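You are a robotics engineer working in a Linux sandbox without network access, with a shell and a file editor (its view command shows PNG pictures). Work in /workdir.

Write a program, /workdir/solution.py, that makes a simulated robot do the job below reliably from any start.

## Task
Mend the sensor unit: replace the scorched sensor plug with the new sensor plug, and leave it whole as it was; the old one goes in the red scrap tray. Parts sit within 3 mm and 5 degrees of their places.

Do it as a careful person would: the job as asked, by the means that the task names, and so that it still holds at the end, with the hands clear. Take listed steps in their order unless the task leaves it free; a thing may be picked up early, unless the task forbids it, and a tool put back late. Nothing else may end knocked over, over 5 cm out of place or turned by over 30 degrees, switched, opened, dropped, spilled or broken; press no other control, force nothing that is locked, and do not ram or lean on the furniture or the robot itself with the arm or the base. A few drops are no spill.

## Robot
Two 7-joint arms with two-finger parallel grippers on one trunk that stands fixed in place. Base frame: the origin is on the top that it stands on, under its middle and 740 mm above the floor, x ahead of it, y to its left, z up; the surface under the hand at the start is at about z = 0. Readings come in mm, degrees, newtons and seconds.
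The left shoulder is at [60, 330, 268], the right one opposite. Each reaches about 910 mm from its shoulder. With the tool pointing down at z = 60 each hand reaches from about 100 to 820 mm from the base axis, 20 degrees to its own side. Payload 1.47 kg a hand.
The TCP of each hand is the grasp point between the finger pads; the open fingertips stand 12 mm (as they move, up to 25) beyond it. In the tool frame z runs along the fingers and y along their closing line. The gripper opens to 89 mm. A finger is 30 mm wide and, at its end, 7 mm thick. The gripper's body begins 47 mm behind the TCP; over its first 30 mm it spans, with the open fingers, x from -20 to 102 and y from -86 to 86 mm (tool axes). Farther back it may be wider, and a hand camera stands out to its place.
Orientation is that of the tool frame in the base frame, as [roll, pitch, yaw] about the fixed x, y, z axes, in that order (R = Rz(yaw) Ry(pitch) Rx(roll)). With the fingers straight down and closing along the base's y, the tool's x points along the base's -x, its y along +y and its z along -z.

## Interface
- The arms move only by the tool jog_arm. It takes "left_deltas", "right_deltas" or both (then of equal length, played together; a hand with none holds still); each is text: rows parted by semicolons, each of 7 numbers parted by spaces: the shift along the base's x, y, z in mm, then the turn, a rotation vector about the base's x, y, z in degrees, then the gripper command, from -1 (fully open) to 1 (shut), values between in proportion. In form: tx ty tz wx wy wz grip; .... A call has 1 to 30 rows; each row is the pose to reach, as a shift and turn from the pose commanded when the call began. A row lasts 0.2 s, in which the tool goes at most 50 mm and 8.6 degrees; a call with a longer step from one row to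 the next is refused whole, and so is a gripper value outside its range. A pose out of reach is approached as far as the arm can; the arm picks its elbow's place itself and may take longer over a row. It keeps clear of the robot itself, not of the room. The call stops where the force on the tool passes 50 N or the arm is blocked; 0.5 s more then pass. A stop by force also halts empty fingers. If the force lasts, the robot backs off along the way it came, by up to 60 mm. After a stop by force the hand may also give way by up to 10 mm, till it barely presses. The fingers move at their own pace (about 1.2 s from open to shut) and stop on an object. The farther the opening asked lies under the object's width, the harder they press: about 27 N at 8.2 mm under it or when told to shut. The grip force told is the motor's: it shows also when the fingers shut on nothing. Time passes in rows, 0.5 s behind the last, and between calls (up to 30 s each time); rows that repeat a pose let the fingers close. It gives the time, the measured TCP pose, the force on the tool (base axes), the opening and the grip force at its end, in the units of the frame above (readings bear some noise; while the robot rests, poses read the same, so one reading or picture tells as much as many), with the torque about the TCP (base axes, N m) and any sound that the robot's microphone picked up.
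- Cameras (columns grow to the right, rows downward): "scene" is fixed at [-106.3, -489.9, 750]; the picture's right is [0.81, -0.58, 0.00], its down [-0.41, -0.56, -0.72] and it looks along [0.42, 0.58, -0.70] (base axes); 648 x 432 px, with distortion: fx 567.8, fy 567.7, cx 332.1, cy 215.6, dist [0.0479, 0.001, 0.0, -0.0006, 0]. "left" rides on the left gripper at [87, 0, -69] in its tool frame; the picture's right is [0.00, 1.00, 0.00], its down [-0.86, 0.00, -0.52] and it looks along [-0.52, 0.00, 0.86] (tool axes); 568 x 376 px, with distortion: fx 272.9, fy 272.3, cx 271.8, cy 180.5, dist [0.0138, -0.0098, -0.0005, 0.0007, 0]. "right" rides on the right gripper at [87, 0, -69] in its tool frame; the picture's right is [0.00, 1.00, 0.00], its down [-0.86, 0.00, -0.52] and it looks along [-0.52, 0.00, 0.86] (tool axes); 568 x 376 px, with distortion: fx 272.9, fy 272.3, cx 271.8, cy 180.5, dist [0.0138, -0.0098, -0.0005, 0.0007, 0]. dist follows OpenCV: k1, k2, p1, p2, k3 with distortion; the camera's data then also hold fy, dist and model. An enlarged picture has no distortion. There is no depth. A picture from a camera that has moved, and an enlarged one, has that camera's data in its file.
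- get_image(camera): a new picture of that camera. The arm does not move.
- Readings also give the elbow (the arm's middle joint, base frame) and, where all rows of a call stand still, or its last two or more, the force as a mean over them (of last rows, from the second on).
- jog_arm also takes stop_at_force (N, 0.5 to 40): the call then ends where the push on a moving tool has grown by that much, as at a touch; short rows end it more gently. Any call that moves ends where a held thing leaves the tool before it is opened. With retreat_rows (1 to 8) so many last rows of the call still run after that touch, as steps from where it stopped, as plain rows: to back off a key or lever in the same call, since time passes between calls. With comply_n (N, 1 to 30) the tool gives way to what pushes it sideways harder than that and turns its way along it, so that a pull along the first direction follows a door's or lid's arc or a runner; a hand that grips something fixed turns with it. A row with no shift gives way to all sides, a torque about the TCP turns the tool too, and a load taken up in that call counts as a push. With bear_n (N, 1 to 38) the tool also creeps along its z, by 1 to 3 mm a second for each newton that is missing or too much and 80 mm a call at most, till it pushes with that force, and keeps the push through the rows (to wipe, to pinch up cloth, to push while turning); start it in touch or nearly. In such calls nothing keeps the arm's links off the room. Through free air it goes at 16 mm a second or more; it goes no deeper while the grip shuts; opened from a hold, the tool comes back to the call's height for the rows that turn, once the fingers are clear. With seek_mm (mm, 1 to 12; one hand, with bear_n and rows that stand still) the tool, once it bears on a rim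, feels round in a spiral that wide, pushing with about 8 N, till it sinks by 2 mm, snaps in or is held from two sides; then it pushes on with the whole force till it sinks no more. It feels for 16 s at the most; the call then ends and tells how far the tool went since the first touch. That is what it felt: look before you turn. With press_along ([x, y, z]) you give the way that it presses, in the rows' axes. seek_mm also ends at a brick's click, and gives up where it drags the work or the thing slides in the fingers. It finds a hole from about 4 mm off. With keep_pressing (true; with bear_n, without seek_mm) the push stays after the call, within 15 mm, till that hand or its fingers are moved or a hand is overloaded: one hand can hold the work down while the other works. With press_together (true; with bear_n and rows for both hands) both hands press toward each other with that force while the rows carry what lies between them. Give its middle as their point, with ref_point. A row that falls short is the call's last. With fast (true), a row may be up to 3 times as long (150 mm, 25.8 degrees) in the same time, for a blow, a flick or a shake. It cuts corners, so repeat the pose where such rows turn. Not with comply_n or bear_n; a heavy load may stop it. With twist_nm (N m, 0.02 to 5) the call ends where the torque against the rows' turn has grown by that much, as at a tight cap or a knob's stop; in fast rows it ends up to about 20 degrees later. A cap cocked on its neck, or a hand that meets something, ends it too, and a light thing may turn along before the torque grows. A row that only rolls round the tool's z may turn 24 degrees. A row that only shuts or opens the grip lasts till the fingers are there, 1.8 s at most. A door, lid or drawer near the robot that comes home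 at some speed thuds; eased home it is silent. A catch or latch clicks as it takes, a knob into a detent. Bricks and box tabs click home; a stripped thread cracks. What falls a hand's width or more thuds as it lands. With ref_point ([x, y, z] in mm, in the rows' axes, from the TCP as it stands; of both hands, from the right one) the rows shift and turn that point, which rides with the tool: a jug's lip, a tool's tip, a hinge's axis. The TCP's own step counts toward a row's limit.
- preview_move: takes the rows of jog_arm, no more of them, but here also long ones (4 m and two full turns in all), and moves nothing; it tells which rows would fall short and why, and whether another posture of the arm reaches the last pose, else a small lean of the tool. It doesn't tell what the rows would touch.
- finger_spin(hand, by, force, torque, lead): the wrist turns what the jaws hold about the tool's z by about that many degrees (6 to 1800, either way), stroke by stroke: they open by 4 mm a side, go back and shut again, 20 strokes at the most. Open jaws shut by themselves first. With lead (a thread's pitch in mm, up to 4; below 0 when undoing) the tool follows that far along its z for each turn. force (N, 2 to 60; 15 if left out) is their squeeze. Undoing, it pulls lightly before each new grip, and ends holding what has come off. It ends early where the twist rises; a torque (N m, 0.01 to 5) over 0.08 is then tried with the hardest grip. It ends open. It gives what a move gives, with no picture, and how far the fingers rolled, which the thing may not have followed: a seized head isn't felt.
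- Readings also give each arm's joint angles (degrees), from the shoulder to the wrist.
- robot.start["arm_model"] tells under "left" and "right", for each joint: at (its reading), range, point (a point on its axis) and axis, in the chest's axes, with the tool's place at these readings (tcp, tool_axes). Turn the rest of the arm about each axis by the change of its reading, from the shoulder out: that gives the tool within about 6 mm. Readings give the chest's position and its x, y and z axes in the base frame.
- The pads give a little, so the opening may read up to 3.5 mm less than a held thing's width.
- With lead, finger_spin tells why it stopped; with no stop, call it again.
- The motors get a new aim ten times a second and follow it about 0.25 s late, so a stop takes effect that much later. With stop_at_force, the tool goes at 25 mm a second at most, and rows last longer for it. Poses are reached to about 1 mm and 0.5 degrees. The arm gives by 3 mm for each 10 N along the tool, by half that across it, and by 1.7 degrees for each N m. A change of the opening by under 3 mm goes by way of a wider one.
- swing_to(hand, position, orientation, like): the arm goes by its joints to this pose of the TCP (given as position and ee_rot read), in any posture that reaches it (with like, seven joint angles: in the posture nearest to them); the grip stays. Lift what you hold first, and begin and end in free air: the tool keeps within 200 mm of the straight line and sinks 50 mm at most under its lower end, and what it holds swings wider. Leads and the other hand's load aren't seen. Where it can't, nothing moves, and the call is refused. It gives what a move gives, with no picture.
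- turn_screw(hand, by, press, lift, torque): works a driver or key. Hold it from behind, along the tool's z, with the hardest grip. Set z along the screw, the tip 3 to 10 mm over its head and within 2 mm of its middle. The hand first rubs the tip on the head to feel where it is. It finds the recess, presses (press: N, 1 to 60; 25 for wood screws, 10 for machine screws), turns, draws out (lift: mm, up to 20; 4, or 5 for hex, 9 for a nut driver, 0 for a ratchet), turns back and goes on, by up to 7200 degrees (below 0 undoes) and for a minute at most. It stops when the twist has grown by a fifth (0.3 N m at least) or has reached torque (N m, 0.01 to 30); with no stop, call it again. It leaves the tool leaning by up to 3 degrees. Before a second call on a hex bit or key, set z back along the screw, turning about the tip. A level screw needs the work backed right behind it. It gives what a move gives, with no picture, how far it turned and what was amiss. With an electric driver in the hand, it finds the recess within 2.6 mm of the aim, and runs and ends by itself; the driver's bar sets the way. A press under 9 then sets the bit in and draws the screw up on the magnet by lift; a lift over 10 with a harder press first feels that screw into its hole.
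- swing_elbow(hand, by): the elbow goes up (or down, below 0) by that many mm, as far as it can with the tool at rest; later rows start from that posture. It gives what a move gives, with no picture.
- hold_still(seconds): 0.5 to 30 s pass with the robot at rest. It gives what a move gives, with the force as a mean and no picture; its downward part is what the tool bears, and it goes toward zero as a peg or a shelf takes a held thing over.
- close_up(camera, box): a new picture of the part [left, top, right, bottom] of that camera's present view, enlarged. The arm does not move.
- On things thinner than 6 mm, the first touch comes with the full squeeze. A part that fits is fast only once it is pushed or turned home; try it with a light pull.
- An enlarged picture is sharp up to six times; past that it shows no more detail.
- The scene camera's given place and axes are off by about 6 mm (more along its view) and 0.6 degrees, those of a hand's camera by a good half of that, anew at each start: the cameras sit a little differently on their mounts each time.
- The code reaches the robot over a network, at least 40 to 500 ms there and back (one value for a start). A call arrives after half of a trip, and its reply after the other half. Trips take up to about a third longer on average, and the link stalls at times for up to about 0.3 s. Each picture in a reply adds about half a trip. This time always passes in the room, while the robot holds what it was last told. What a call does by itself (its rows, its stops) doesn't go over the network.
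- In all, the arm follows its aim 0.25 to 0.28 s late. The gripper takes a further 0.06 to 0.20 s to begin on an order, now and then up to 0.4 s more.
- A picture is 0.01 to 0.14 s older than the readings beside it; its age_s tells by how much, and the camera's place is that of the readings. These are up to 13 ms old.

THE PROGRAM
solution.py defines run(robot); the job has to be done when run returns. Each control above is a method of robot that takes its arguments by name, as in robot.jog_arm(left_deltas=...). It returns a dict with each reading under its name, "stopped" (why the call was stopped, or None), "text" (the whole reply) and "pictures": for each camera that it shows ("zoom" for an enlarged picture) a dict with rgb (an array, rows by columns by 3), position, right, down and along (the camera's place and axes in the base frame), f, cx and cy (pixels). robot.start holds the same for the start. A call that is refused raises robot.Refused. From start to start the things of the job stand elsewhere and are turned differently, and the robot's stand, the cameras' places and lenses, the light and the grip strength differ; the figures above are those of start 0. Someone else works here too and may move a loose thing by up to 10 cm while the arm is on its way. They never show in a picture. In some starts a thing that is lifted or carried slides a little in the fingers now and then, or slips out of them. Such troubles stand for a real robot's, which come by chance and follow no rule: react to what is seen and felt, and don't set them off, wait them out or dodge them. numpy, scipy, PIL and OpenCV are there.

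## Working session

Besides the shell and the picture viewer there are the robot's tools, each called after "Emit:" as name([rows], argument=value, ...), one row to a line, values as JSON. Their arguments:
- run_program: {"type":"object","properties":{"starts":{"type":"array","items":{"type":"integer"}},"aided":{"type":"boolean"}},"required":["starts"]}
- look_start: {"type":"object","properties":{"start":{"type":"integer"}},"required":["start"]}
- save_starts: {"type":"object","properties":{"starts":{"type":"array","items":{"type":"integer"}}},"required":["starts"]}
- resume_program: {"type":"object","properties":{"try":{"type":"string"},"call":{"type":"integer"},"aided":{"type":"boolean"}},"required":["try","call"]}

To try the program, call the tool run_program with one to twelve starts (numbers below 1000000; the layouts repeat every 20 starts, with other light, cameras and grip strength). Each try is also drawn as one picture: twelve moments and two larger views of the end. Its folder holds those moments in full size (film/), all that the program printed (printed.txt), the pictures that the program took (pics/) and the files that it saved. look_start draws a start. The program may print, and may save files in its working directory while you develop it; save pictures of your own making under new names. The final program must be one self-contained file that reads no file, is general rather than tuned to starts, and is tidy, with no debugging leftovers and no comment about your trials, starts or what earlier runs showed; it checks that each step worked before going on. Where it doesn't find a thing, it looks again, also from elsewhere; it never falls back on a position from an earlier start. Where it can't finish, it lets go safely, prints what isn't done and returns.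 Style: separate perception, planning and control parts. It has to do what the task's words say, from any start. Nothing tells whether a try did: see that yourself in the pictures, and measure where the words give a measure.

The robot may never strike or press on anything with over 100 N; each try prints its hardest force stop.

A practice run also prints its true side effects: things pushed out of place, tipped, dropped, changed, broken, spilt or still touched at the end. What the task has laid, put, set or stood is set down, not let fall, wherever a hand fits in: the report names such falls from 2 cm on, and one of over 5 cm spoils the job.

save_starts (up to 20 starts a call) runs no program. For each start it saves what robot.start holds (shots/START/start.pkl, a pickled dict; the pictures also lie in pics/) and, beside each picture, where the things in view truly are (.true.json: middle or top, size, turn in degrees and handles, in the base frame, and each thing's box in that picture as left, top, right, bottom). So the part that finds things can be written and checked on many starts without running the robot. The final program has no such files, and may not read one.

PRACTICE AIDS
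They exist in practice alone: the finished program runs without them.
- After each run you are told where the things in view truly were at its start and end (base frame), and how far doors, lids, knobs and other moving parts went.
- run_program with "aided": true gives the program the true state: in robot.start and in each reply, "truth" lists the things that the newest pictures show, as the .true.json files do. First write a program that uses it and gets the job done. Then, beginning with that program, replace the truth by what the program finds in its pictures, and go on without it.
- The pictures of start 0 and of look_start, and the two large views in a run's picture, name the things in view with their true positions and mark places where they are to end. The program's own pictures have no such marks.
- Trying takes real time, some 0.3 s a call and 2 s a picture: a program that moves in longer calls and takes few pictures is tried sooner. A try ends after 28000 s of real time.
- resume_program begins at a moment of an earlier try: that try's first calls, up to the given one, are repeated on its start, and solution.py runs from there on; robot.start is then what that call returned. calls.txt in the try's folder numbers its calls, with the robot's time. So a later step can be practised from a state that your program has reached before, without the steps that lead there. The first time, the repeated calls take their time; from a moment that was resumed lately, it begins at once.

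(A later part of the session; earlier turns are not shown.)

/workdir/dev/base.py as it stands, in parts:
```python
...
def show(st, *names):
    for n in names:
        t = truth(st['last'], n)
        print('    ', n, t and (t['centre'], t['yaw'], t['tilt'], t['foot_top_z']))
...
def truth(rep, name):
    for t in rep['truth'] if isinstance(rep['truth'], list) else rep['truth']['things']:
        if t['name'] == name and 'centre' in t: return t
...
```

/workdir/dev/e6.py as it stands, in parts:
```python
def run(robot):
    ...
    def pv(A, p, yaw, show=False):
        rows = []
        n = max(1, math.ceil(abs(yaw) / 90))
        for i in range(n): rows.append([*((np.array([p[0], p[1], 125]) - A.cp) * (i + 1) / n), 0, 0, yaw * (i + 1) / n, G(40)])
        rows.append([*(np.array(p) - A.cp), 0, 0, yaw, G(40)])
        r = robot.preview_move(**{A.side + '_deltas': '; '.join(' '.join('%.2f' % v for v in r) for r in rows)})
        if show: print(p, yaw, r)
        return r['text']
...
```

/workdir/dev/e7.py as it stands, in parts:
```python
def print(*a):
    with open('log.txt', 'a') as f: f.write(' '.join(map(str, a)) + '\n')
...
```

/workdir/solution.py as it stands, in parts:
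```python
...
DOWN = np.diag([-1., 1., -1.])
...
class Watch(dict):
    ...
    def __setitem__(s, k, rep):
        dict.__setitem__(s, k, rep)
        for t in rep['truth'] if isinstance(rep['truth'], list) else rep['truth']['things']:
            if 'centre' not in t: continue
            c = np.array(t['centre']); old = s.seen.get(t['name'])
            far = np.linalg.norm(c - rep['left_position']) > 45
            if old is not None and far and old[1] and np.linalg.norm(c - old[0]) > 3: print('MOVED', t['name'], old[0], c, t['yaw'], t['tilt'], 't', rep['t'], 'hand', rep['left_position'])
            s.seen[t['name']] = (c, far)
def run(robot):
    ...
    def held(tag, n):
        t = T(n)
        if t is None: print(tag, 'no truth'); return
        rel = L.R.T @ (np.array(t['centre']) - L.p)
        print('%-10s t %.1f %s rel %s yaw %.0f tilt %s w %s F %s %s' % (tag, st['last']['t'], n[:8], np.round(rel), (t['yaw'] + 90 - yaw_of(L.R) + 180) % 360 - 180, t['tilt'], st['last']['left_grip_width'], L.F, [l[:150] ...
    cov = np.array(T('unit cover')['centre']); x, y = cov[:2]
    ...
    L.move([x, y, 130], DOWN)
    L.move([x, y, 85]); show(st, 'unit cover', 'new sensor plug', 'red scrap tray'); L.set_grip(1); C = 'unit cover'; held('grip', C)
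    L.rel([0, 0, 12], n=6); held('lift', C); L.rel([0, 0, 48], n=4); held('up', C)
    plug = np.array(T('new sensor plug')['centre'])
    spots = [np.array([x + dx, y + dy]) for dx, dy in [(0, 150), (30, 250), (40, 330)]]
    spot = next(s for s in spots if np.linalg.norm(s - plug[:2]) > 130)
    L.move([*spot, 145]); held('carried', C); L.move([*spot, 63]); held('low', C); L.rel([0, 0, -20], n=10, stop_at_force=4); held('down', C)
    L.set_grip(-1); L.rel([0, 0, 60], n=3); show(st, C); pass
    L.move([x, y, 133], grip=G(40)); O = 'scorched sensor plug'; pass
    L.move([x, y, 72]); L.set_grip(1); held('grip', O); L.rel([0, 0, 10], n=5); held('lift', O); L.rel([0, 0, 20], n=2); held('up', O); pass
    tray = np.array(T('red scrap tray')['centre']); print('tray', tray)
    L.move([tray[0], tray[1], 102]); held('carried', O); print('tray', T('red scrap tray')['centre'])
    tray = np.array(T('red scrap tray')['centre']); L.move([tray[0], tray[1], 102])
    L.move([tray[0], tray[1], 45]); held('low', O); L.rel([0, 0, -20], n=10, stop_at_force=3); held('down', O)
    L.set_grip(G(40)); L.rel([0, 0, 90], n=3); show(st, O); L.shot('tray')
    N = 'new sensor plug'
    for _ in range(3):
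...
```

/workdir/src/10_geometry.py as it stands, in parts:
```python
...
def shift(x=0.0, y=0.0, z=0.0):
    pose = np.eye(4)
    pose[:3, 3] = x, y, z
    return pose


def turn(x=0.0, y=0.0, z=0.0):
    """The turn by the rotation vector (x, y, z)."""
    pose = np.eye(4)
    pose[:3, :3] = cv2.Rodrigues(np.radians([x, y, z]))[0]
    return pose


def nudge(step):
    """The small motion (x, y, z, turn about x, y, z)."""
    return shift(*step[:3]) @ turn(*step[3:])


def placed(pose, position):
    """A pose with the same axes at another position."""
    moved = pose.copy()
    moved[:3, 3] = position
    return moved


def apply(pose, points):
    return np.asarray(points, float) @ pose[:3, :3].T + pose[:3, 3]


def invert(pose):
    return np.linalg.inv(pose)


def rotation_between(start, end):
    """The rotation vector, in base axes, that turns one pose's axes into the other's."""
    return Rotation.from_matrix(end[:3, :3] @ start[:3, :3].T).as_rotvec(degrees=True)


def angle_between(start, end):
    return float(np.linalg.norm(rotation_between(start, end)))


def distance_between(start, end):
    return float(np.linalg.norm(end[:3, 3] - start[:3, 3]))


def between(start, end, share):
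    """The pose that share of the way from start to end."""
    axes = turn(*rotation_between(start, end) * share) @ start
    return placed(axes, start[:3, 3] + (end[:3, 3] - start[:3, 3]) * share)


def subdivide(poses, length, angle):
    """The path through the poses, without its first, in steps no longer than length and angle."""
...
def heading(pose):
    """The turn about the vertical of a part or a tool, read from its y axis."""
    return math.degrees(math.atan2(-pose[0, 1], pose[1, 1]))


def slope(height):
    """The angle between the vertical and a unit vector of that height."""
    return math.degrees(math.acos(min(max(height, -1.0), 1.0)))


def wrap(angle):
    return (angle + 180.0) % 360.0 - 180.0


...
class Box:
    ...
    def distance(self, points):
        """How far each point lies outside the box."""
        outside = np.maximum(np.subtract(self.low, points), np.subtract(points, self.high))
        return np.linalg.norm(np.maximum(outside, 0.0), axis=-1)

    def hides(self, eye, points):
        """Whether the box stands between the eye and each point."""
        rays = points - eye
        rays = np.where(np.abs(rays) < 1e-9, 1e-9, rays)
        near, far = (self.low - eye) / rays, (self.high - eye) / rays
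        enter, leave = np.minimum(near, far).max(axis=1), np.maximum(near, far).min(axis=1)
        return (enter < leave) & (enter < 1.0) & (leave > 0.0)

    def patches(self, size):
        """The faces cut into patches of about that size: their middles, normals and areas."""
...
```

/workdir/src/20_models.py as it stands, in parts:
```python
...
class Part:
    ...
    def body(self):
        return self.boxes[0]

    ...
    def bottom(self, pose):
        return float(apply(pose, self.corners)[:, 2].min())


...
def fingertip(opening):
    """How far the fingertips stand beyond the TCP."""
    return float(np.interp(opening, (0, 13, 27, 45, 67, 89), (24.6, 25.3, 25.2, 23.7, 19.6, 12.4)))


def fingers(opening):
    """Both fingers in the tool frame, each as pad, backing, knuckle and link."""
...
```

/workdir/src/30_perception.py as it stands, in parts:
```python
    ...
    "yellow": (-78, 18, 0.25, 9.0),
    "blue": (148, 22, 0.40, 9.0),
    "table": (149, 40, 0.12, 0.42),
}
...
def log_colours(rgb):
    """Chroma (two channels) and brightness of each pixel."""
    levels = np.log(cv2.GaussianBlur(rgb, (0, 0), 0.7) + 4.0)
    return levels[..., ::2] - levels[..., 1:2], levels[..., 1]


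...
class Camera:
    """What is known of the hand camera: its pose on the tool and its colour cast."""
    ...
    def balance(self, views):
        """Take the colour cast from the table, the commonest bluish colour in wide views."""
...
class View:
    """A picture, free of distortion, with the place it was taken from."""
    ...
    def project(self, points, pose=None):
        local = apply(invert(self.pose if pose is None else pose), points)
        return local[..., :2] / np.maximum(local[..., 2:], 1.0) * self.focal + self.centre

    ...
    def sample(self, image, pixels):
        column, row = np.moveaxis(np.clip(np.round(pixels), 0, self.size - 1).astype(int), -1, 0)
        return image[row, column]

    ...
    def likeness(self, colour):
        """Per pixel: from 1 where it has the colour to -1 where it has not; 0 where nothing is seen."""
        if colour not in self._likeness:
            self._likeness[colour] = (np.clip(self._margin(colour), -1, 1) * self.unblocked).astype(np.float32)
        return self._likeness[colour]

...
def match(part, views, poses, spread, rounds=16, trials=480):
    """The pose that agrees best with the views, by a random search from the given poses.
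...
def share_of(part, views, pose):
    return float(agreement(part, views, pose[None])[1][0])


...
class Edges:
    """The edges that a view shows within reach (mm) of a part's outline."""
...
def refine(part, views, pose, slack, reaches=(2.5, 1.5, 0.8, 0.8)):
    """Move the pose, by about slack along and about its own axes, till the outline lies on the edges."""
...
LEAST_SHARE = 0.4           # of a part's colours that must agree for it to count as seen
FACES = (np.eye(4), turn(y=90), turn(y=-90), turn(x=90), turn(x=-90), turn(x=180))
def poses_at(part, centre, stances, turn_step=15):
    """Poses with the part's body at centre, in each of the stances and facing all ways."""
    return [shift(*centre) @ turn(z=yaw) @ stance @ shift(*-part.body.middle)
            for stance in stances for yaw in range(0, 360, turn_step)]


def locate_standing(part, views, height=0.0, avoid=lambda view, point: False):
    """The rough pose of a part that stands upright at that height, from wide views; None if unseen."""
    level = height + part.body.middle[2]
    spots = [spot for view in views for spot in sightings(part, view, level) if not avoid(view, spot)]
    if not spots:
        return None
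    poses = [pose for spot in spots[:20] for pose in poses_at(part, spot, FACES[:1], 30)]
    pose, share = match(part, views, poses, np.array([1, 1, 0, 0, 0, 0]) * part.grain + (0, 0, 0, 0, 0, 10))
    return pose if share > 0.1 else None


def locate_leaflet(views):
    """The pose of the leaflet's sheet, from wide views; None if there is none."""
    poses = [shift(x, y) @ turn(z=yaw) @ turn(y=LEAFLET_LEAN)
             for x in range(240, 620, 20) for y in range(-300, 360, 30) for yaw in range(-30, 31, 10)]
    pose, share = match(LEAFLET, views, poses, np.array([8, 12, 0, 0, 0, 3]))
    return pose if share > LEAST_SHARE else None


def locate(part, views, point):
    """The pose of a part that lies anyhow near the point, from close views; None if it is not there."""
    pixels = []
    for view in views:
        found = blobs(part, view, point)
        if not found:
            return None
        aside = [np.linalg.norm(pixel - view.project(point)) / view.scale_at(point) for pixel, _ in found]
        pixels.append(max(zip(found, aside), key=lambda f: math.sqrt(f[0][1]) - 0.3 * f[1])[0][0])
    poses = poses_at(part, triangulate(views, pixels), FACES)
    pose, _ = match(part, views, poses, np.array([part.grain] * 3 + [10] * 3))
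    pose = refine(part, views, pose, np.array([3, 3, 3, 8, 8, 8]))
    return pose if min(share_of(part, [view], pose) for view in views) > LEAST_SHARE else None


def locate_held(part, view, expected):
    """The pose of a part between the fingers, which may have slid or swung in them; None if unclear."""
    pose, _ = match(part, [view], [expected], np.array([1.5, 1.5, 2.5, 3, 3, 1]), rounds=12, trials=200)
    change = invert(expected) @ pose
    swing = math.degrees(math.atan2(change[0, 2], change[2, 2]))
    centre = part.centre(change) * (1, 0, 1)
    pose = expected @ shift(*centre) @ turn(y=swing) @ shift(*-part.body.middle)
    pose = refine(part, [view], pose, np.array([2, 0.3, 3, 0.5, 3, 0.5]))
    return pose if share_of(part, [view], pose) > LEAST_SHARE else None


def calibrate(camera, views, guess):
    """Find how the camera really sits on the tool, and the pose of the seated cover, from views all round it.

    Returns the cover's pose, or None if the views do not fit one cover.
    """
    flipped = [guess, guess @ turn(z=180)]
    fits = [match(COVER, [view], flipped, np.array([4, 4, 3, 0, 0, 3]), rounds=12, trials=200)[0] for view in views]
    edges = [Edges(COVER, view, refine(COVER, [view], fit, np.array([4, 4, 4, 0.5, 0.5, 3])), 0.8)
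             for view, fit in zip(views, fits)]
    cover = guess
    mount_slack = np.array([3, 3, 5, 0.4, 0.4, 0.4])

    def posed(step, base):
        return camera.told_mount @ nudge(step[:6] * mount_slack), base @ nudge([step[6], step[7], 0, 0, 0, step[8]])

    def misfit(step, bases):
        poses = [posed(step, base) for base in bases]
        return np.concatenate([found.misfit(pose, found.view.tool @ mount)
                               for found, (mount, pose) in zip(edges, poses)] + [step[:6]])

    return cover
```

```bash
cd /workdir && python - <<'E'
s=open('src/30_perception.py').read()
s=s[:s.index('def calibrate(')]+'''def calibrate(camera, views, guess):
    """Find how the camera really sits on the tool, from views all round the seated cover.

    Returns the cover's pose, or None if the views do not fit one cover.
    """
    def posed(step):
        return (camera.told_mount @ nudge(step[:6] * (3, 3, 5, 0.4, 0.4, 0.4)),
                guess @ nudge([step[6], step[7], 0, 0, 0, step[8]]))

    def misfit(step):
        mount, pose = posed(step)
        return np.concatenate([found.misfit(pose, found.view.tool @ mount) for found in edges] + [step[:6]])

    edges = []
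    for view in views:
        pose, _ = match(COVER, [view], [guess], np.array([5, 5, 3, 0, 0, 4]), trials=120)
        edges.append(Edges(COVER, view, refine(COVER, [view], pose, np.array([4, 4, 4, 0.5, 0.5, 3])), 0.8))
    step = np.zeros(9)
    for _ in range(2):
        step = optimize.least_squares(misfit, step, loss="cauchy", f_scale=0.7).x
        camera.mount, cover = posed(step)
        edges = [Edges(COVER, view, cover, 0.8) for view in views]
    if min(found.share for found in edges) < 0.5 or np.median(np.abs(misfit(step))) > 1.0:
        camera.mount = camera.told_mount
        return None
    return facing(COVER, views, cover)


def facing(part, views, pose):
    """The pose or the one turned half round, whichever the views show."""
    return max((pose, pose @ turn(z=180)), key=lambda candidate: share_of(part, views, candidate))
'''
open('src/30_perception.py','w').write(s)
E
cat > dev/lib.py <<'E'
import pickle, sys, time, glob, os
for f in sorted(glob.glob('/workdir/src/*.py')): exec(compile(open(f).read(), f, 'exec'))
np.set_printoptions(precision=2, suppress=True, linewidth=200)
def load(p): return pickle.load(open('/workdir/runs/' + p + '.pkl', 'rb'))
def tool_of(p):
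    t = shift(*p['tcp']); t[:3, :3] = Rotation.from_euler('xyz', p['rpy'], degrees=True).as_matrix(); return t
def view_of(p, cam): return View(p, cam, tool_of(p), p['w'])
def tr(truth, name):
    for t in truth if isinstance(truth, list) else truth['things']:
        if t['name'] == name and 'centre' in t: return t
def wire(v, part, pose, gain=1.3, im=None):
    if im is None: im = np.clip(v.rgb * gain, 0, 255).astype(np.uint8)[..., ::-1].copy()
    if pose is None: return im
    for b in part.boxes + part.marks:
        c = v.project(apply(pose, b.corners))
        for i in range(8):
            for k in (1, 2, 4):
                if not i & k: cv2.line(im, tuple(np.round(c[i] * 8).astype(int)), tuple(np.round(c[i | k] * 8).astype(int)), (0, 255, 255), 1, cv2.LINE_AA, 3)
    return im
def like(v, *cols):
    ch = [((v.likeness(c) + 1) * 127).astype(np.uint8) for c in cols]
    return np.dstack((ch * 3)[:3])
def sheet(ims, cols, name='a', scale=1):
    ims = [cv2.resize(i, None, fx=scale, fy=scale, interpolation=cv2.INTER_AREA) for i in ims]
    h = max(i.shape[0] for i in ims); w = max(i.shape[1] for i in ims)
    W = np.zeros((h * ((len(ims) + cols - 1) // cols), w * cols, 3), np.uint8)
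    for j, i in enumerate(ims): W[(j // cols) * h:(j // cols) * h + i.shape[0], (j % cols) * w:(j % cols) * w + i.shape[1]] = i
    cv2.imwrite('/workdir/tmp/%s.png' % name, W)
def xyh(p): return None if p is None else np.round([*p[:3, 3], heading(p)], 1)
E
cat > dev/t8.py <<'E'
exec(open('/workdir/dev/lib.py').read())
runs=[r[14:] for r in sorted(glob.glob('/workdir/runs/010_*')+glob.glob('/workdir/runs/008_*'))]
for run in runs:
    ps=[load(run+'/survey'+k) for k in 'AB']; cam=Camera(ps[0],tool_of(ps[0])); vs=[view_of(p,cam) for p in ps]; cam.balance(vs)
    T=lambda n: tr(ps[0]['truth'],n) or tr(ps[1]['truth'],n)
    t0=time.time(); lf=locate_leaflet(vs)
    def avoid(view,spot): return lf is not None and LEAFLET.solids[0].hides(apply(invert(lf),view.pose[:3,3]),apply(invert(lf),spot)[None])[0]
    out=[]
    t=T('sensor unit leaflet')
    if lf is not None and t: out.append(np.round([*(apply(lf,(0,0,0))[:2]+96*lf[:2,0]/np.linalg.norm(lf[:2,0])-t['centre'][:2]),wrap(heading(lf)-t['yaw']-90),share_of(LEAFLET,vs,lf)*100]))
    else: out.append(xyh(lf))
    for part,n,h in ((COVER,'unit cover',32),(TRAY,'red scrap tray',0),(NEW_PLUG,'new sensor plug',0)):
        p=locate_standing(part,vs,h,avoid); t=T(n)
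        out.append(None if p is None else np.round([*(p[:2,3]-t['centre'][:2]),wrap(heading(p)-t['yaw']-90),share_of(part,vs,p)*100]))
    print(run,cam.cast,*[o if o is None else o.astype(int) for o in out],'%.1fs'%(time.time()-t0))
E
python dev/t8.py
```

```text
008_start0 [-0. -0.] [-1 -2  0 98] [ 0 -3  1 92] [ 1 -5  0 80] [ 0 -1 -2 42] 5.5s
008_start1 [ 0. -0.] [-3  4  0 92] [-3  2  0 90] [-1 -2  0 90] None 5.1s
008_start11 [ 0.04 -0.01] [ -3 -11   0  94] [-1 -3  1 95] [   0   -5 -180   92] None 4.5s
008_start13 [-0.05  0.05] [  3   1   0 100] [ 4  3  0 90] [   3    1 -180   89] [ 2  2 -1 27] 4.7s
008_start16 [ 0.08 -0.06] [-2  0  0 94] [  1  -3 180  55] [  0  -6 180  80] [ 1 -3  6 13] 4.5s
008_start17 [-0.05  0.05] [ 0 -8  0 97] [   2   -7 -180   82] [  1  -1 180  89] None 4.4s
008_start3 [-0.03  0.01] [ 2 -2  0 99] [ 3 -2 -2 95] [   0   -6 -180   80] [ 4 -2  1 13] 4.4s
008_start6 [0.05 0.  ] [-3 -5  0 98] [-3 -3  0 95] [  -4   -7 -180   81] [-1 -5  2 58] 4.3s
008_start7 [-0.06  0.09] [ 2 -4  0 99] [ 2 -1  0 90] [-1 -3  0 90] None 4.4s
008_start9 [0.   0.01] [ 0  2  0 94] [-2  2  1 96] [ 1  0  0 93] None 3.9s
010_start10 [-0.03  0.05] [-2 -1 -1 93] [-1  0  0 90] [ -1   0 179  90] None 4.8s
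010_start12 [-0.06  0.05] [ 4 -2  1 92] [ 4 -2  0 96] [ 5 -4  0 92] None 4.4s
010_start14 [-0.01  0.05] [-7  3  0 89] [ -5   1 179  86] [  -5    2 -179   90] None 4.5s
010_start15 [0.   0.03] [-6 -6  0 91] [-5 -2 -1 87] [-5 -1 -2 90] None 4.7s
010_start18 [0.01 0.  ] [ 1 -4  0 89] [ 1 -3  1 92] [ 1 -6  0 89] [ 1 -5 -2 48] 4.3s
010_start19 [ 0.01 -0.01] [ 4 -3  0 91] [ 4  0  1 96] [ 2 -1  2 90] None 4.6s
010_start22 [-0.01 -0.03] [-1  6  0 92] [ 2  5 -1 87] [   0    7 -179   90] None 4.3s
010_start23 [ 0.03 -0.03] [-4  3  0 98] [-2  6  0 81] [-4  4  0 91] None 4.7s
010_start27 [ 0.04 -0.  ] [-3  0  0 95] [-2  0  0 80] [-2 -7  0 91] None 4.8s
010_start28 [-0.01  0.05] [ 1 -1  0 91] [ 2 -2  0 93] [ 1 -4 -1 91] None 4.6s
010_start4 [0.03 0.05] [-1  3  1 93] [ 1  1  1 93] [ 1  0  2 92] None 4.7s
010_start5 [0.03 0.01] [ 7  5  1 90] [ 5  0  0 75] [   9   -3 -180   92] None 5.3s
```

```bash
cd /workdir && cat > dev/t9.py <<'E'
exec(open('/workdir/dev/lib.py').read())
runs=[r[14:] for r in sorted(glob.glob('/workdir/runs/010_*'))]
ims=[]
for run in runs:
    ps=[load(run+'/survey'+k) for k in 'AB']; cam=Camera(ps[0],tool_of(ps[0])); vs=[view_of(p,cam) for p in ps]; cam.balance(vs)
    t=tr(ps[0]['truth'],'new sensor plug') or tr(ps[1]['truth'],'new sensor plug')
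    o=[]
    for v in vs:
        u,w=v.project(np.array([*t['centre'][:2],7])).astype(int)
        ch,br=log_colours(v.rgb); ch=ch-cam.cast; sat=np.hypot(ch[...,0],ch[...,1])
        sl=(slice(max(w-18,0),w+18),slice(max(u-18,0),u+18))
        lin=cv2.GaussianBlur(v.rgb,(0,0),0.7); d=(lin[...,2]-lin[...,0])
        loc=sat-cv2.medianBlur((sat*200).clip(0,255).astype(np.uint8),21)/200
        tab=cv2.erode((ndimage.binary_opening(v.likeness('table')>0,iterations=2)).astype(np.uint8),np.ones((9,9)))>0; tab[sl]=False
        o.append((round(float(sat[w-5:w+5,u-5:u+5].max()),2),round(float(np.median(sat[sl])),2),round(float(loc[w-5:w+5,u-5:u+5].max()),2),'bg',round(float(np.percentile(loc[tab],99.99)),2),round(float(np.percentile(sat[tab],99.9)),2)))
        ims.append(cv2.resize(v.rgb[sl].astype(np.uint8)[...,::-1],None,fx=5,fy=5,interpolation=cv2.INTER_NEAREST))
    print(run,*o)
sheet(ims,8)
E
python dev/t9.py
```

```text
010_start10 (0.36, 0.21, 0.14, 'bg', 0.05, 0.3) (0.66, 0.24, 0.42, 'bg', 0.06, 0.27)
010_start12 (0.4, 0.2, 0.18, 'bg', 0.05, 0.3) (0.5, 0.21, 0.28, 'bg', 0.05, 0.27)
010_start14 (0.31, 0.19, 0.1, 'bg', 0.06, 0.33) (0.59, 0.23, 0.36, 'bg', 0.08, 0.27)
010_start15 (0.34, 0.2, 0.12, 'bg', 0.06, 0.3) (0.63, 0.25, 0.38, 'bg', 0.09, 0.27)
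010_start18 (0.54, 0.23, 0.3, 'bg', 0.09, 0.33) (0.48, 0.21, 0.27, 'bg', 0.09, 0.28)
010_start19 (0.39, 0.22, 0.17, 'bg', 0.07, 0.27) (0.65, 0.25, 0.4, 'bg', 0.08, 0.27)
010_start22 (0.41, 0.22, 0.19, 'bg', 0.07, 0.35) (0.62, 0.24, 0.37, 'bg', 0.07, 0.26)
010_start23 (0.32, 0.2, 0.11, 'bg', 0.05, 0.29) (0.63, 0.25, 0.38, 'bg', 0.07, 0.27)
010_start27 (0.29, 0.2, 0.09, 'bg', 0.06, 0.31) (0.57, 0.24, 0.33, 'bg', 0.08, 0.27)
010_start28 (0.33, 0.2, 0.12, 'bg', 0.06, 0.28) (0.62, 0.23, 0.38, 'bg', 0.05, 0.27)
010_start4 (0.42, 0.21, 0.2, 'bg', 0.05, 0.28) (0.47, 0.23, 0.23, 'bg', 0.07, 0.26)
010_start5 (0.36, 0.2, 0.15, 'bg', 0.04, 0.27) (0.56, 0.24, 0.33, 'bg', 0.08, 0.26)
```

View /workdir/tmp/a.png

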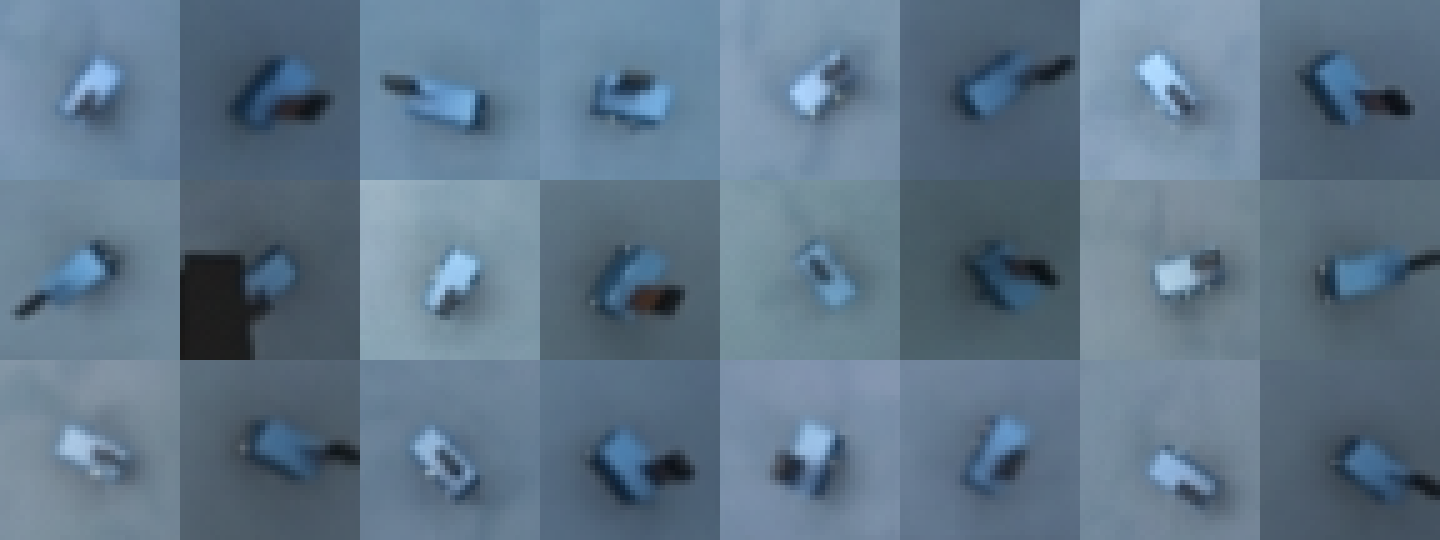

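```bash
cd /workdir && python - <<'E'
s=open('src/30_perception.py').read()
a=s.index('def locate_standing('); b=s.index('def locate_leaflet(')
s=s[:a]+'''def locate_standing(part, view, spots):
    """The rough pose and share of a part that stands upright with its body at one of the spots."""
    poses = [pose for spot in spots[:20] for pose in poses_at(part, spot, FACES[:1], 30)]
    if not poses:
        return None, -1.0
    return match(part, [view], poses, np.array([part.grain, part.grain, 0, 0, 0, 10]), trials=240)


'''+s[b:]
s=s.replace('"blue": (148, 22, 0.40, 9.0)','"blue": (148, 22, 0.37, 9.0)').replace('"table": (149, 40, 0.12, 0.42)','"table": (149, 40, 0.10, 0.42)')
s=s.replace('''def locate_held(''','''def is_still_at(part, view, pose):
    """Whether the view shows the part where it was measured."""
    found, share = match(part, [view], [pose], np.array([2, 2, 0, 0, 0, 4]), rounds=12, trials=120)
    moved = np.linalg.norm(part.centre(found) - part.centre(pose))
    return share > 0.5 * LEAST_SHARE and moved < 3.0 and angle_between(found, pose) < 10.0


def locate_held(''')
open('src/30_perception.py','w').write(s)
E
cat > src/40_planning.py <<'E'


# ======================================================================================
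# Planning
# ======================================================================================

SHOULDER = np.array([60.0, 330.0])
HUB = (330.0, 60.0)             # a place over which the arm can always pass
HIGHEST_TRAVEL = 420.0
TRAVEL_GAP = 8.0                # kept by the hand on its way, beyond its margins
LOAD_GAP = 15.0                 # kept by a carried part, which may slide down in the fingers
FITTING_HEIGHT = {COVER: 47.0, NEW_PLUG: 32.5, OLD_PLUG: 32.5}      # of the TCP over a part's foot
LOOSE_PARTS = (COVER, NEW_PLUG, OLD_PLUG)


@dataclass(frozen=True, eq=False)
class Grip:
    """A way to hold a part: the tool's pose in the part's frame, the width and the area gripped."""
    part: Part
    tool: np.ndarray
    width: float
    area: float

    def tool_for(self, part_pose):
        return part_pose @ self.tool

    def part_for(self, tool_pose):
        return tool_pose @ invert(self.tool)


@lru_cache(maxsize=None)
def hand_points(opening):
    """Points on the hand, in the tool frame, and the margin that each keeps from other things."""
    sizes = [(3, 1.0)] * 2 + [(5, 2.0)] * 2 + [(8, 5.0)] * 4 + [(20, 12.0)] * len(HAND_BODY)
    clouds = [np.vstack([box.patches(size)[0], box.corners])
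              for box, (size, _) in zip([*fingers(opening), *HAND_BODY], sizes)]
    margins = [np.full(len(cloud), margin) for cloud, (_, margin) in zip(clouds, sizes)]
    return np.vstack(clouds), np.concatenate(margins)


class Scene:
    """Where the things were last seen."""

    def __init__(self):
        self.poses = {}
        self.overviews = []

    def solids(self, without=()):
        for part, pose in self.poses.items():
            if part not in without:
                yield part, invert(pose), part.solids or part.boxes

    def gaps(self, points, without=(), far=60.0):
        """How far each point is from the nearest thing, up to far."""
        gaps = np.full(len(points), far)
        for part, into_part, boxes in self.solids(without):
            local = apply(into_part, points)
            corners = np.vstack([box.corners for box in boxes])
            near = Box(corners.min(axis=0), corners.max(axis=0)).distance(local) < far
            for box in boxes if near.any() else ():
                gaps[near] = np.minimum(gaps[near], box.distance(local[near]))
        return gaps

    def clearance(self, points, without=()):
        """How far each point is from the table and the things on it."""
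        return np.minimum(self.gaps(points, without), points[:, 2])

    def hand_clearance(self, tool, opening, without=()):
        points, margins = hand_points(round(opening))
        return float((self.clearance(apply(tool, points), without) - margins).min())

    def is_clear(self, tools, opening, load):
        """Whether the hand, and the part held by the grip load, can pass through these poses."""
        without = (load.part,) if load else ()
        for tool in tools:
            if self.hand_clearance(tool, opening, without) < TRAVEL_GAP:
                return False
            if load and self.clearance(apply(load.part_for(tool), load.part.surface.points), without).min() < LOAD_GAP:
                return False
        return True

    def hides(self, eye, point, without=()):
        return any(box.hides(apply(into_part, eye), apply(into_part, [point]))[0]
                   for _, into_part, boxes in self.solids(without) for box in boxes)

    def is_on_leaflet(self, eye, point):
        return self.hides(eye, point, without=[part for part in self.poses if part is not LEAFLET])

    def is_bare(self, spot, radius):
        """Whether the overviews show nothing but table around the spot."""
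        x, y = np.mgrid[-radius:radius + 1:4, -radius:radius + 1:4].reshape(2, -1)
        points = np.column_stack([x + spot[0], y + spot[1], np.zeros(len(x))])[np.hypot(x, y) <= radius]
        bare = np.max([view.sample(view.likeness("table"), view.project(points)) for view in self.overviews], axis=0)
        return (bare > 0.0).mean() > 0.98


def crossing(start, goal, swing, via=()):
    """Poses from start to goal that turn about the vertical by swing and pass over the via points."""
    places = [start[:3, 3], *[np.array([*point, start[2, 3]]) for point in via], goal[:3, 3]]
    marks = np.linspace(0.0, 1.0, len(places))
    unswung = turn(z=-swing) @ goal
    count = max(math.ceil(abs(swing) / 60.0), 1) * (len(places) - 1)
    return [placed(turn(z=swing * share) @ between(start, unswung, share),
                   [np.interp(share, marks, column) for column in np.transpose(places)])
            for share in np.linspace(0.0, 1.0, count + 1)]


def routes(scene, start, goal, opening, load):
    """Clear ways from start to goal, simplest first: straight, or up, across and down."""
    short = wrap(heading(goal) - heading(start))
    swings = [short, short - math.copysign(360.0, short)] if abs(short) > 20.0 else [short]
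    lowest = max(start[2, 3], goal[2, 3])
    heights = [lowest + rise for rise in (0, 12, 25, 40, 55, 75, 100, 140, 200, 280, 360)
               if rise == 0 or lowest + rise <= HIGHEST_TRAVEL]
    for via, swing in itertools.product(((), (HUB,)), swings):
        ends = [(start, goal)] * (not via) + [
            (placed(start, (*start[:2, 3], height)), placed(goal, (*goal[:2, 3], height))) for height in heights]
        for first, last in ends:
            across = crossing(first, last, swing, via)
            if scene.is_clear([first, *subdivide(across, 15.0, 10.0)], opening, load):
                yield [*across, goal]
                break


def fitting_grips(part):
    """The grips from above on a part's two ends, with which it can be pressed home."""
    width = part.body.high[1] - part.body.low[1]
    return [Grip(part, shift(z=FITTING_HEIGHT[part]) @ turn(z=yaw) @ DOWN, width, math.inf) for yaw in (0, 180)]


def other_grips(part, pose, steepest=50.0):
    """All firm grips on a part as it lies that come from no more than steepest off the vertical."""
    surface, grips = part.surface, []
    closings = [turn(z=yaw) for yaw in (0, 90, 180, 270)] + [turn(x=90), turn(x=-90)]
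    for closing, slant in itertools.product(closings, range(0, 360, 15)):
        axes = shift(*part.body.middle) @ closing @ turn(y=slant)
        if slope(-(pose @ axes)[2, 2]) > steepest:
            continue
        x, y, z = apply(invert(axes), surface.points).T
        sideways = surface.normals @ axes[:3, 1]
        nearest = apply(invert(axes), part.body.corners)[:, 2].min()
        for aside, depth in itertools.product(np.arange(-12, 13, 4), np.arange(2, 8) * 0.8 * part.grain):
            covered = (np.abs(x - aside) < FINGER_WIDTH / 2) & (z < nearest + depth)
            if not covered.any():
                continue
            low, high = y[covered].min(), y[covered].max()
            area = min(surface.areas[covered & (y < low + 0.5) & (sideways < -0.9)].sum(),
                       surface.areas[covered & (y > high - 0.5) & (sideways > 0.9)].sum())
            if area > 7 * part.grain ** 2 and high - low > 8.0:
                tool = axes @ shift(aside, (low + high) / 2, nearest + depth - fingertip(high - low))
                grips.append(Grip(part, tool, high - low, area))
    return grips


def stance_of(pose):
    """How many quarter turns a part's lowest face is from its foot, and how far it leans off that face."""
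    up = pose[2, :3]
    axis = int(np.abs(up).argmax())
    return (1 if axis < 2 else 0 if up[2] > 0 else 2), slope(abs(up[axis]))


def settings(grip, upright):
    """Ways to set the gripped part on a level surface, best first, as cost and tool pose.

    In each pose the part's body is over the origin and just touches the surface. With upright,
    the nearer the part ends to standing on its foot, the better.
    """
    points, margins = hand_points(round(grip.width))
    ways = []
    for tilt in range(-60, 61, 15):
        tool = turn(y=tilt) @ DOWN
        pose = grip.part_for(tool)
        quarters, lean = stance_of(pose)
        if lean < 16.0:
            tool = shift(*-grip.part.centre(pose)[:2], -grip.part.bottom(pose)) @ tool
            if (apply(tool, points)[:, 2] - margins).min() > 0.5:
                ways.append((300.0 * quarters * upright + 0.5 * abs(tilt) + 1.5 * lean, tool))
    return sorted(ways, key=lambda way: way[0])


def grips_to_move(part, pose, upright):
    """Grips with which to carry a part off and set it down, best first."""
    def cost(grip):
        ways = settings(grip, upright)
        if not ways:
            return math.inf
        weak = max(0.0, 1.0 - grip.area / (22 * part.grain ** 2))
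        off_centre = abs(grip.part.centre(invert(grip.tool))[0])
        return ways[0][0] + 0.7 * slope(-grip.tool_for(pose)[2, 2]) + 60.0 * weak + 0.3 * off_centre

    costs = {grip: cost(grip) for grip in other_grips(part, pose)}
    return sorted((grip for grip in costs if costs[grip] < math.inf), key=costs.get)


@dataclass(frozen=True, eq=False)
class Approach:
    """How the open hand comes to a grip: from start along its axis to goal."""
    grip: Grip
    opening: float
    start: np.ndarray
    goal: np.ndarray


def approaches(scene, grips):
    """For each of the grips that there is room for, the approach to it."""
    for grip in grips:
        part = grip.part
        goal = grip.tool_for(scene.poses[part])
        if slope(-goal[2, 2]) > 50.0 or scene.hand_clearance(goal, grip.width, (part,)) < 0.0:
            continue
        for gap in (20.0, 12.0, 7.0):
            opening = min(grip.width + gap, FULL_OPENING)
            back = fingertip(opening) - apply(invert(grip.tool), part.corners)[:, 2].min() + 12.0
            start = goal @ shift(z=-back)
            if all(scene.hand_clearance(tool, opening, (part,)) >= 0.0 for tool in subdivide([start, goal], 8.0, 90.0)):
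                yield Approach(grip, opening, start, goal)
                break


def headings_from(first, step=45.0):
    """Headings all round, the nearest to first ones first."""
    return [first + offset for offset in sorted(np.arange(-180.0 + step, 181.0, step), key=abs)]


def free_spots(scene, part, near):
    """Places on the bare table where a part can stand and be picked up again, best first."""
    radius = part.size / 2 + 15.0
    spots = np.array(list(itertools.product(range(160, 541, 20), range(-340, 521, 20), [5.0])))
    from_shoulder = np.linalg.norm(spots[:, :2] - SHOULDER, axis=1)
    spots = spots[(from_shoulder > 240) & (from_shoulder < 640) & (np.linalg.norm(spots, axis=1) > 190)]
    spots = spots[scene.gaps(spots, (part,), far=200.0) > radius + 20.0]
    costs = np.linalg.norm(spots[:, :2] - near[:2], axis=1)
    for other in LOOSE_PARTS:
        if other is not part and other in scene.poses:
            costs += 3.0 * np.maximum(150.0 - np.linalg.norm(spots[:, :2] - scene.poses[other][:2, 3], axis=1), 0.0)
    offered = []
    for spot in spots[np.argsort(costs)]:
        if all(np.linalg.norm(spot - earlier) > 50.0 for earlier in offered) and scene.is_bare(spot, radius):
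            offered.append(spot)
            yield np.array([*spot[:2], 0.0])


def set_down_poses(scene, grip, spots, first_heading, upright):
    """Tool poses, best first, in which the gripped part rests at one of the spots with room for the hand."""
    for spot, (_, tool) in ((spot, way) for spot in spots for way in settings(grip, upright)[:1]):
        for yaw in headings_from(first_heading):
            pose = shift(*spot) @ turn(z=yaw) @ tool
            opening = min(grip.width + 16.0, FULL_OPENING)
            if scene.hand_clearance(pose, opening, (grip.part,)) >= 0.0:
                yield pose


def close_viewpoints(point, first_heading):
    """Tool poses that give the camera a slanted, and so glare-free, close view of the point."""
    for height, yaw, aside in itertools.product((115.0, 180.0), headings_from(first_heading), (-55.0, 55.0)):
        yield shift(*point) @ turn(z=yaw) @ shift(0.0, aside, height) @ DOWN


def wide_viewpoints(point):
    """Tool poses from which the camera sees the table around the point, from different sides."""
    for yaw, aside in ((0, 130), (0, -130), (90, 0), (170, 0), (45, 0), (0, 0)):
        yield shift(*point[:2], 270.0) @ turn(z=yaw) @ shift(y=aside) @ DOWN
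    yield from SURVEY_POSES + SPARE_SURVEY_POSES


SURVEY_POSES = [shift(330, y, 400) @ turn(y=22) @ DOWN for y in (260, 30, -200)]
SPARE_SURVEY_POSES = [shift(x, y, z) @ turn(z=yaw) @ turn(y=tilt) @ DOWN for x, y, z, yaw, tilt in (
    (300, -60, 350, 0, 0), (450, 130, 400, 0, 15), (380, 430, 380, 0, 15), (330, 100, 380, 90, 15),
    (380, -330, 400, 0, 22))]


def calibration_viewpoints(cover):
    """Groups of tool poses round the seated cover; one pose of each group is needed."""
    centre = cover[:3, 3]
    yield [shift(*centre) @ shift(30, aside, 170) @ DOWN for aside in (50, -50)]
    for yaws in ((90, 70, 110), (170, 150, 190), (0, 20, -15)):
        yield [shift(*centre) @ turn(z=yaw) @ shift(z=height) @ DOWN for height in (102, 140) for yaw in yaws]
E
cat > src/50_control.py <<'E'


# ======================================================================================
# Control
# ======================================================================================

class Setback(Exception):
    """A step went wrong in a way that another look and another try may mend."""


class Slip(Setback):
    """The held part has left the fingers."""


class Arm:
    """One arm: moves it through poses, and keeps track of its readings and of the pose it was told."""

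    ROWS_PER_CALL = 27
    POSE_NOISE = 0.5        # variance (mm2) of where the arm ends a move

    def __init__(self, robot, side):
        self.robot, self.side = robot, side
        self.held_width = None
        self.latched = False        # whether the last thing heard of a catch was that it took
        self._read(robot.start)
        self.aim, self._doubt = self.pose, self.POSE_NOISE
        self.grip = self._command_for(self.opening)

    @staticmethod
    def _command_for(opening):
        return float(np.clip(1.0 - 2.0 * opening / FULL_OPENING, -1.0, 1.0))

    def _read(self, reply):
        self.pose = shift(*reply[self.side + "_position"])
        self.pose[:3, :3] = Rotation.from_euler("xyz", reply[self.side + "_ee_rot"], degrees=True).as_matrix()
        self.opening = reply[self.side + "_grip_width"]
        self.stopped = reply.get("stopped")
        self._hear(reply)

    def _hear(self, reply):
        for line in reply.get("text", "").splitlines():
            if line.startswith("heard") and ("snap" in line or "pop" in line):
                self.latched = line.rfind("snap") > line.rfind("pop")

    def _rows(self, poses):
        rows, last = [], np.zeros(3)
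        for pose in poses:
            rotation = rotation_between(self.aim, pose)
            other_way = rotation * (1.0 - 360.0 / max(np.linalg.norm(rotation), 1e-9))
            last = min((rotation, other_way), key=lambda vector: np.linalg.norm(vector - last))
            rows.append(" ".join(f"{value:.3f}" for value in (*(pose - self.aim)[:3, 3], *last, self.grip)))
        return {self.side + "_deltas": "; ".join(rows)}

    def _jog(self, poses, **options):
        start = self.aim
        try:
            self._read(self.robot.jog_arm(**self._rows(poses), **options))
        except self.robot.Refused as refusal:
            raise Setback(f"a move was refused: {refusal}") from refusal
        self.aim = poses[-1]
        if self.stopped and "row's line" in self.stopped:
            line = (poses[-1] - start)[:3, 3]
            share = (self.pose - start)[:3, 3] @ line / max(line @ line, 1e-9)
            self.aim = between(start, poses[-1], float(np.clip(share, 0.0, 1.0)))
        elif self.stopped or "bear_n" in options:
            self.aim, self._doubt = self.pose, self.POSE_NOISE
        self._check_load()

    def _check_load(self):
        if self.held_width is not None and abs(self.opening - self.held_width) > 4.0:
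            self.held_width = None
            raise Slip("the part slipped in the fingers")

    def reaches(self, poses):
        """Whether the arm can go through the poses from where it is."""
        try:
            reply = self.robot.preview_move(**self._rows(subdivide([self.aim, *poses], 2000.0, 90.0)))
        except self.robot.Refused:
            return False
        return "every row is in reach" in reply["text"]

    def follow(self, poses):
        """Go through the poses in free air, and come to rest at the last."""
        length, angle = (20.0, 6.0) if self.held_width else (32.0, 8.0)
        steps = subdivide([self.aim, *poses], length, angle)
        for first in range(0, len(steps), self.ROWS_PER_CALL):
            rows = steps[first:first + self.ROWS_PER_CALL]
            self._jog(rows + [rows[-1]] * 2)
            if self.stopped:
                raise Setback(f"the arm was stopped: {self.stopped}")
        self.settle()
        if distance_between(self.pose, self.aim) > 5.0 or angle_between(self.pose, self.aim) > 2.0:
            self.aim, self._doubt = self.pose, self.POSE_NOISE
            raise Setback("the arm fell short of its aim")
        gain = self._doubt / (self._doubt + self.POSE_NOISE)
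        self.aim = placed(self.aim, self.aim[:3, 3] + gain * (self.pose - self.aim)[:3, 3])
        self._doubt *= 1.0 - gain

    def settle(self):
        """Wait till the arm is at rest."""
        for _ in range(6):
            before = self.pose
            self._read(self.robot.hold_still(seconds=0.5))
            self._check_load()
            if distance_between(before, self.pose) < 0.3:
                return

    def feel(self, goal, force, step):
        """Go straight toward the goal, step mm a row, till the push grows by force. True if it did."""
        steps = subdivide([self.aim, goal], step, 2.0)
        for first in range(0, len(steps), self.ROWS_PER_CALL):
            self._jog(steps[first:first + self.ROWS_PER_CALL], stop_at_force=force)
            if self.stopped:
                return True
        return False

    def press_down(self, force, seek):
        """Bear down with that force, feeling round within seek mm for the way in."""
        self._jog([self.aim] * 3, bear_n=force, seek_mm=seek, press_along=[0, 0, -1])

    def open(self, opening):
        self.held_width = None
        if abs(self._command_for(opening) - self.grip) > 0.01:
            self.grip = self._command_for(opening)
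            self._jog([self.aim] * 2)

    def shut_on(self, width):
        """Shut the fingers. True if they then hold something of that width."""
        self.grip = 1.0
        self._jog([self.aim] * 2)
        self.held_width = self.opening if abs(self.opening - width + 0.75) < 2.75 else None
        return self.held_width is not None


class Eye:
    """The camera on an arm."""

    def __init__(self, arm):
        self.arm = arm
        self.camera = Camera(arm.robot.start["pictures"][arm.side], arm.pose)
        self._whole = self._view(arm.robot.start, arm.side)

    def _view(self, reply, name):
        return View(reply["pictures"][name], self.camera, self.arm.pose, self.arm.opening)

    def wide(self):
        return self._view(self.arm.robot.get_image(camera=self.arm.side), self.arm.side)

    def close(self, point, radius):
        """An enlarged view that takes in radius mm above and below the point."""
        size = self._whole.size
        local = apply(invert(self.arm.pose @ self.camera.mount), point)
        half = size * min(radius * self._whole.focal[1] / max(local[2], 1.0) / size[1], 0.5)
        pixel = np.clip(self._whole.project(local, np.eye(4)), half, size - half)
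        box = [int(value) for value in (*(pixel - half), *(pixel + half))]
        return self._view(self.arm.robot.close_up(camera=self.arm.side, box=box), "zoom")
E
cat > src/60_task.py <<'E'


# ======================================================================================
# The task
# ======================================================================================

class Unfinished(Exception):
    """The job cannot be taken further."""


class Worker:
    """Finds, picks up, carries and sets down parts with the left hand."""

    def __init__(self, robot):
        self.arm = Arm(robot, "left")
        self.eye = Eye(self.arm)
        self.scene = Scene()
        self.load = None        # the grip in which a part is held

    # ---- moving

    def route_to(self, goal, onward=()):
        """A clear route to the goal that the arm can follow, and go on from through onward; or None."""
        without = (self.load.part,) if self.load else ()
        if self.scene.hand_clearance(goal, self.arm.opening, without) < 0.0:
            return None
        for route in routes(self.scene, self.arm.aim, goal, self.arm.opening, self.load):
            if self.arm.reaches([*route, *onward]):
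                return route
        return None

    def go_to(self, goal, onward=()):
        """Go to the goal if there is a way. True if there was."""
        route = self.route_to(goal, onward)
        if route is not None:
            self.arm.follow(route)
        return route is not None

    def rise(self, height):
        self.arm.follow([shift(z=height) @ self.arm.aim])

    # ---- looking

    def sightings(self, part, view, height=0.0):
        """Where the view shows the part's colour, other than in the leaflet's drawings."""
        spots = sightings(part, view, height + part.body.middle[2])
        return [spot for spot in spots if not self.scene.is_on_leaflet(view.pose[:3, 3], spot)]

    def standing(self, part, views, height=0.0):
        """The rough pose of a part that stands upright, from the view that shows it best; or None."""
        pose, share = max((locate_standing(part, view, self.sightings(part, view, height)) for view in views),
                          key=lambda found: found[1])
        return pose if share > LEAST_SHARE else None

    def close_views(self, part, point, first_heading):
        """Enlarged views of the point from two sides, or fewer if the camera cannot get there."""
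        def direction(tool):
            line = (tool @ self.eye.camera.mount)[:3, 3] - point
            return line / np.linalg.norm(line)

        views = []
        for tool in close_viewpoints(point, first_heading):
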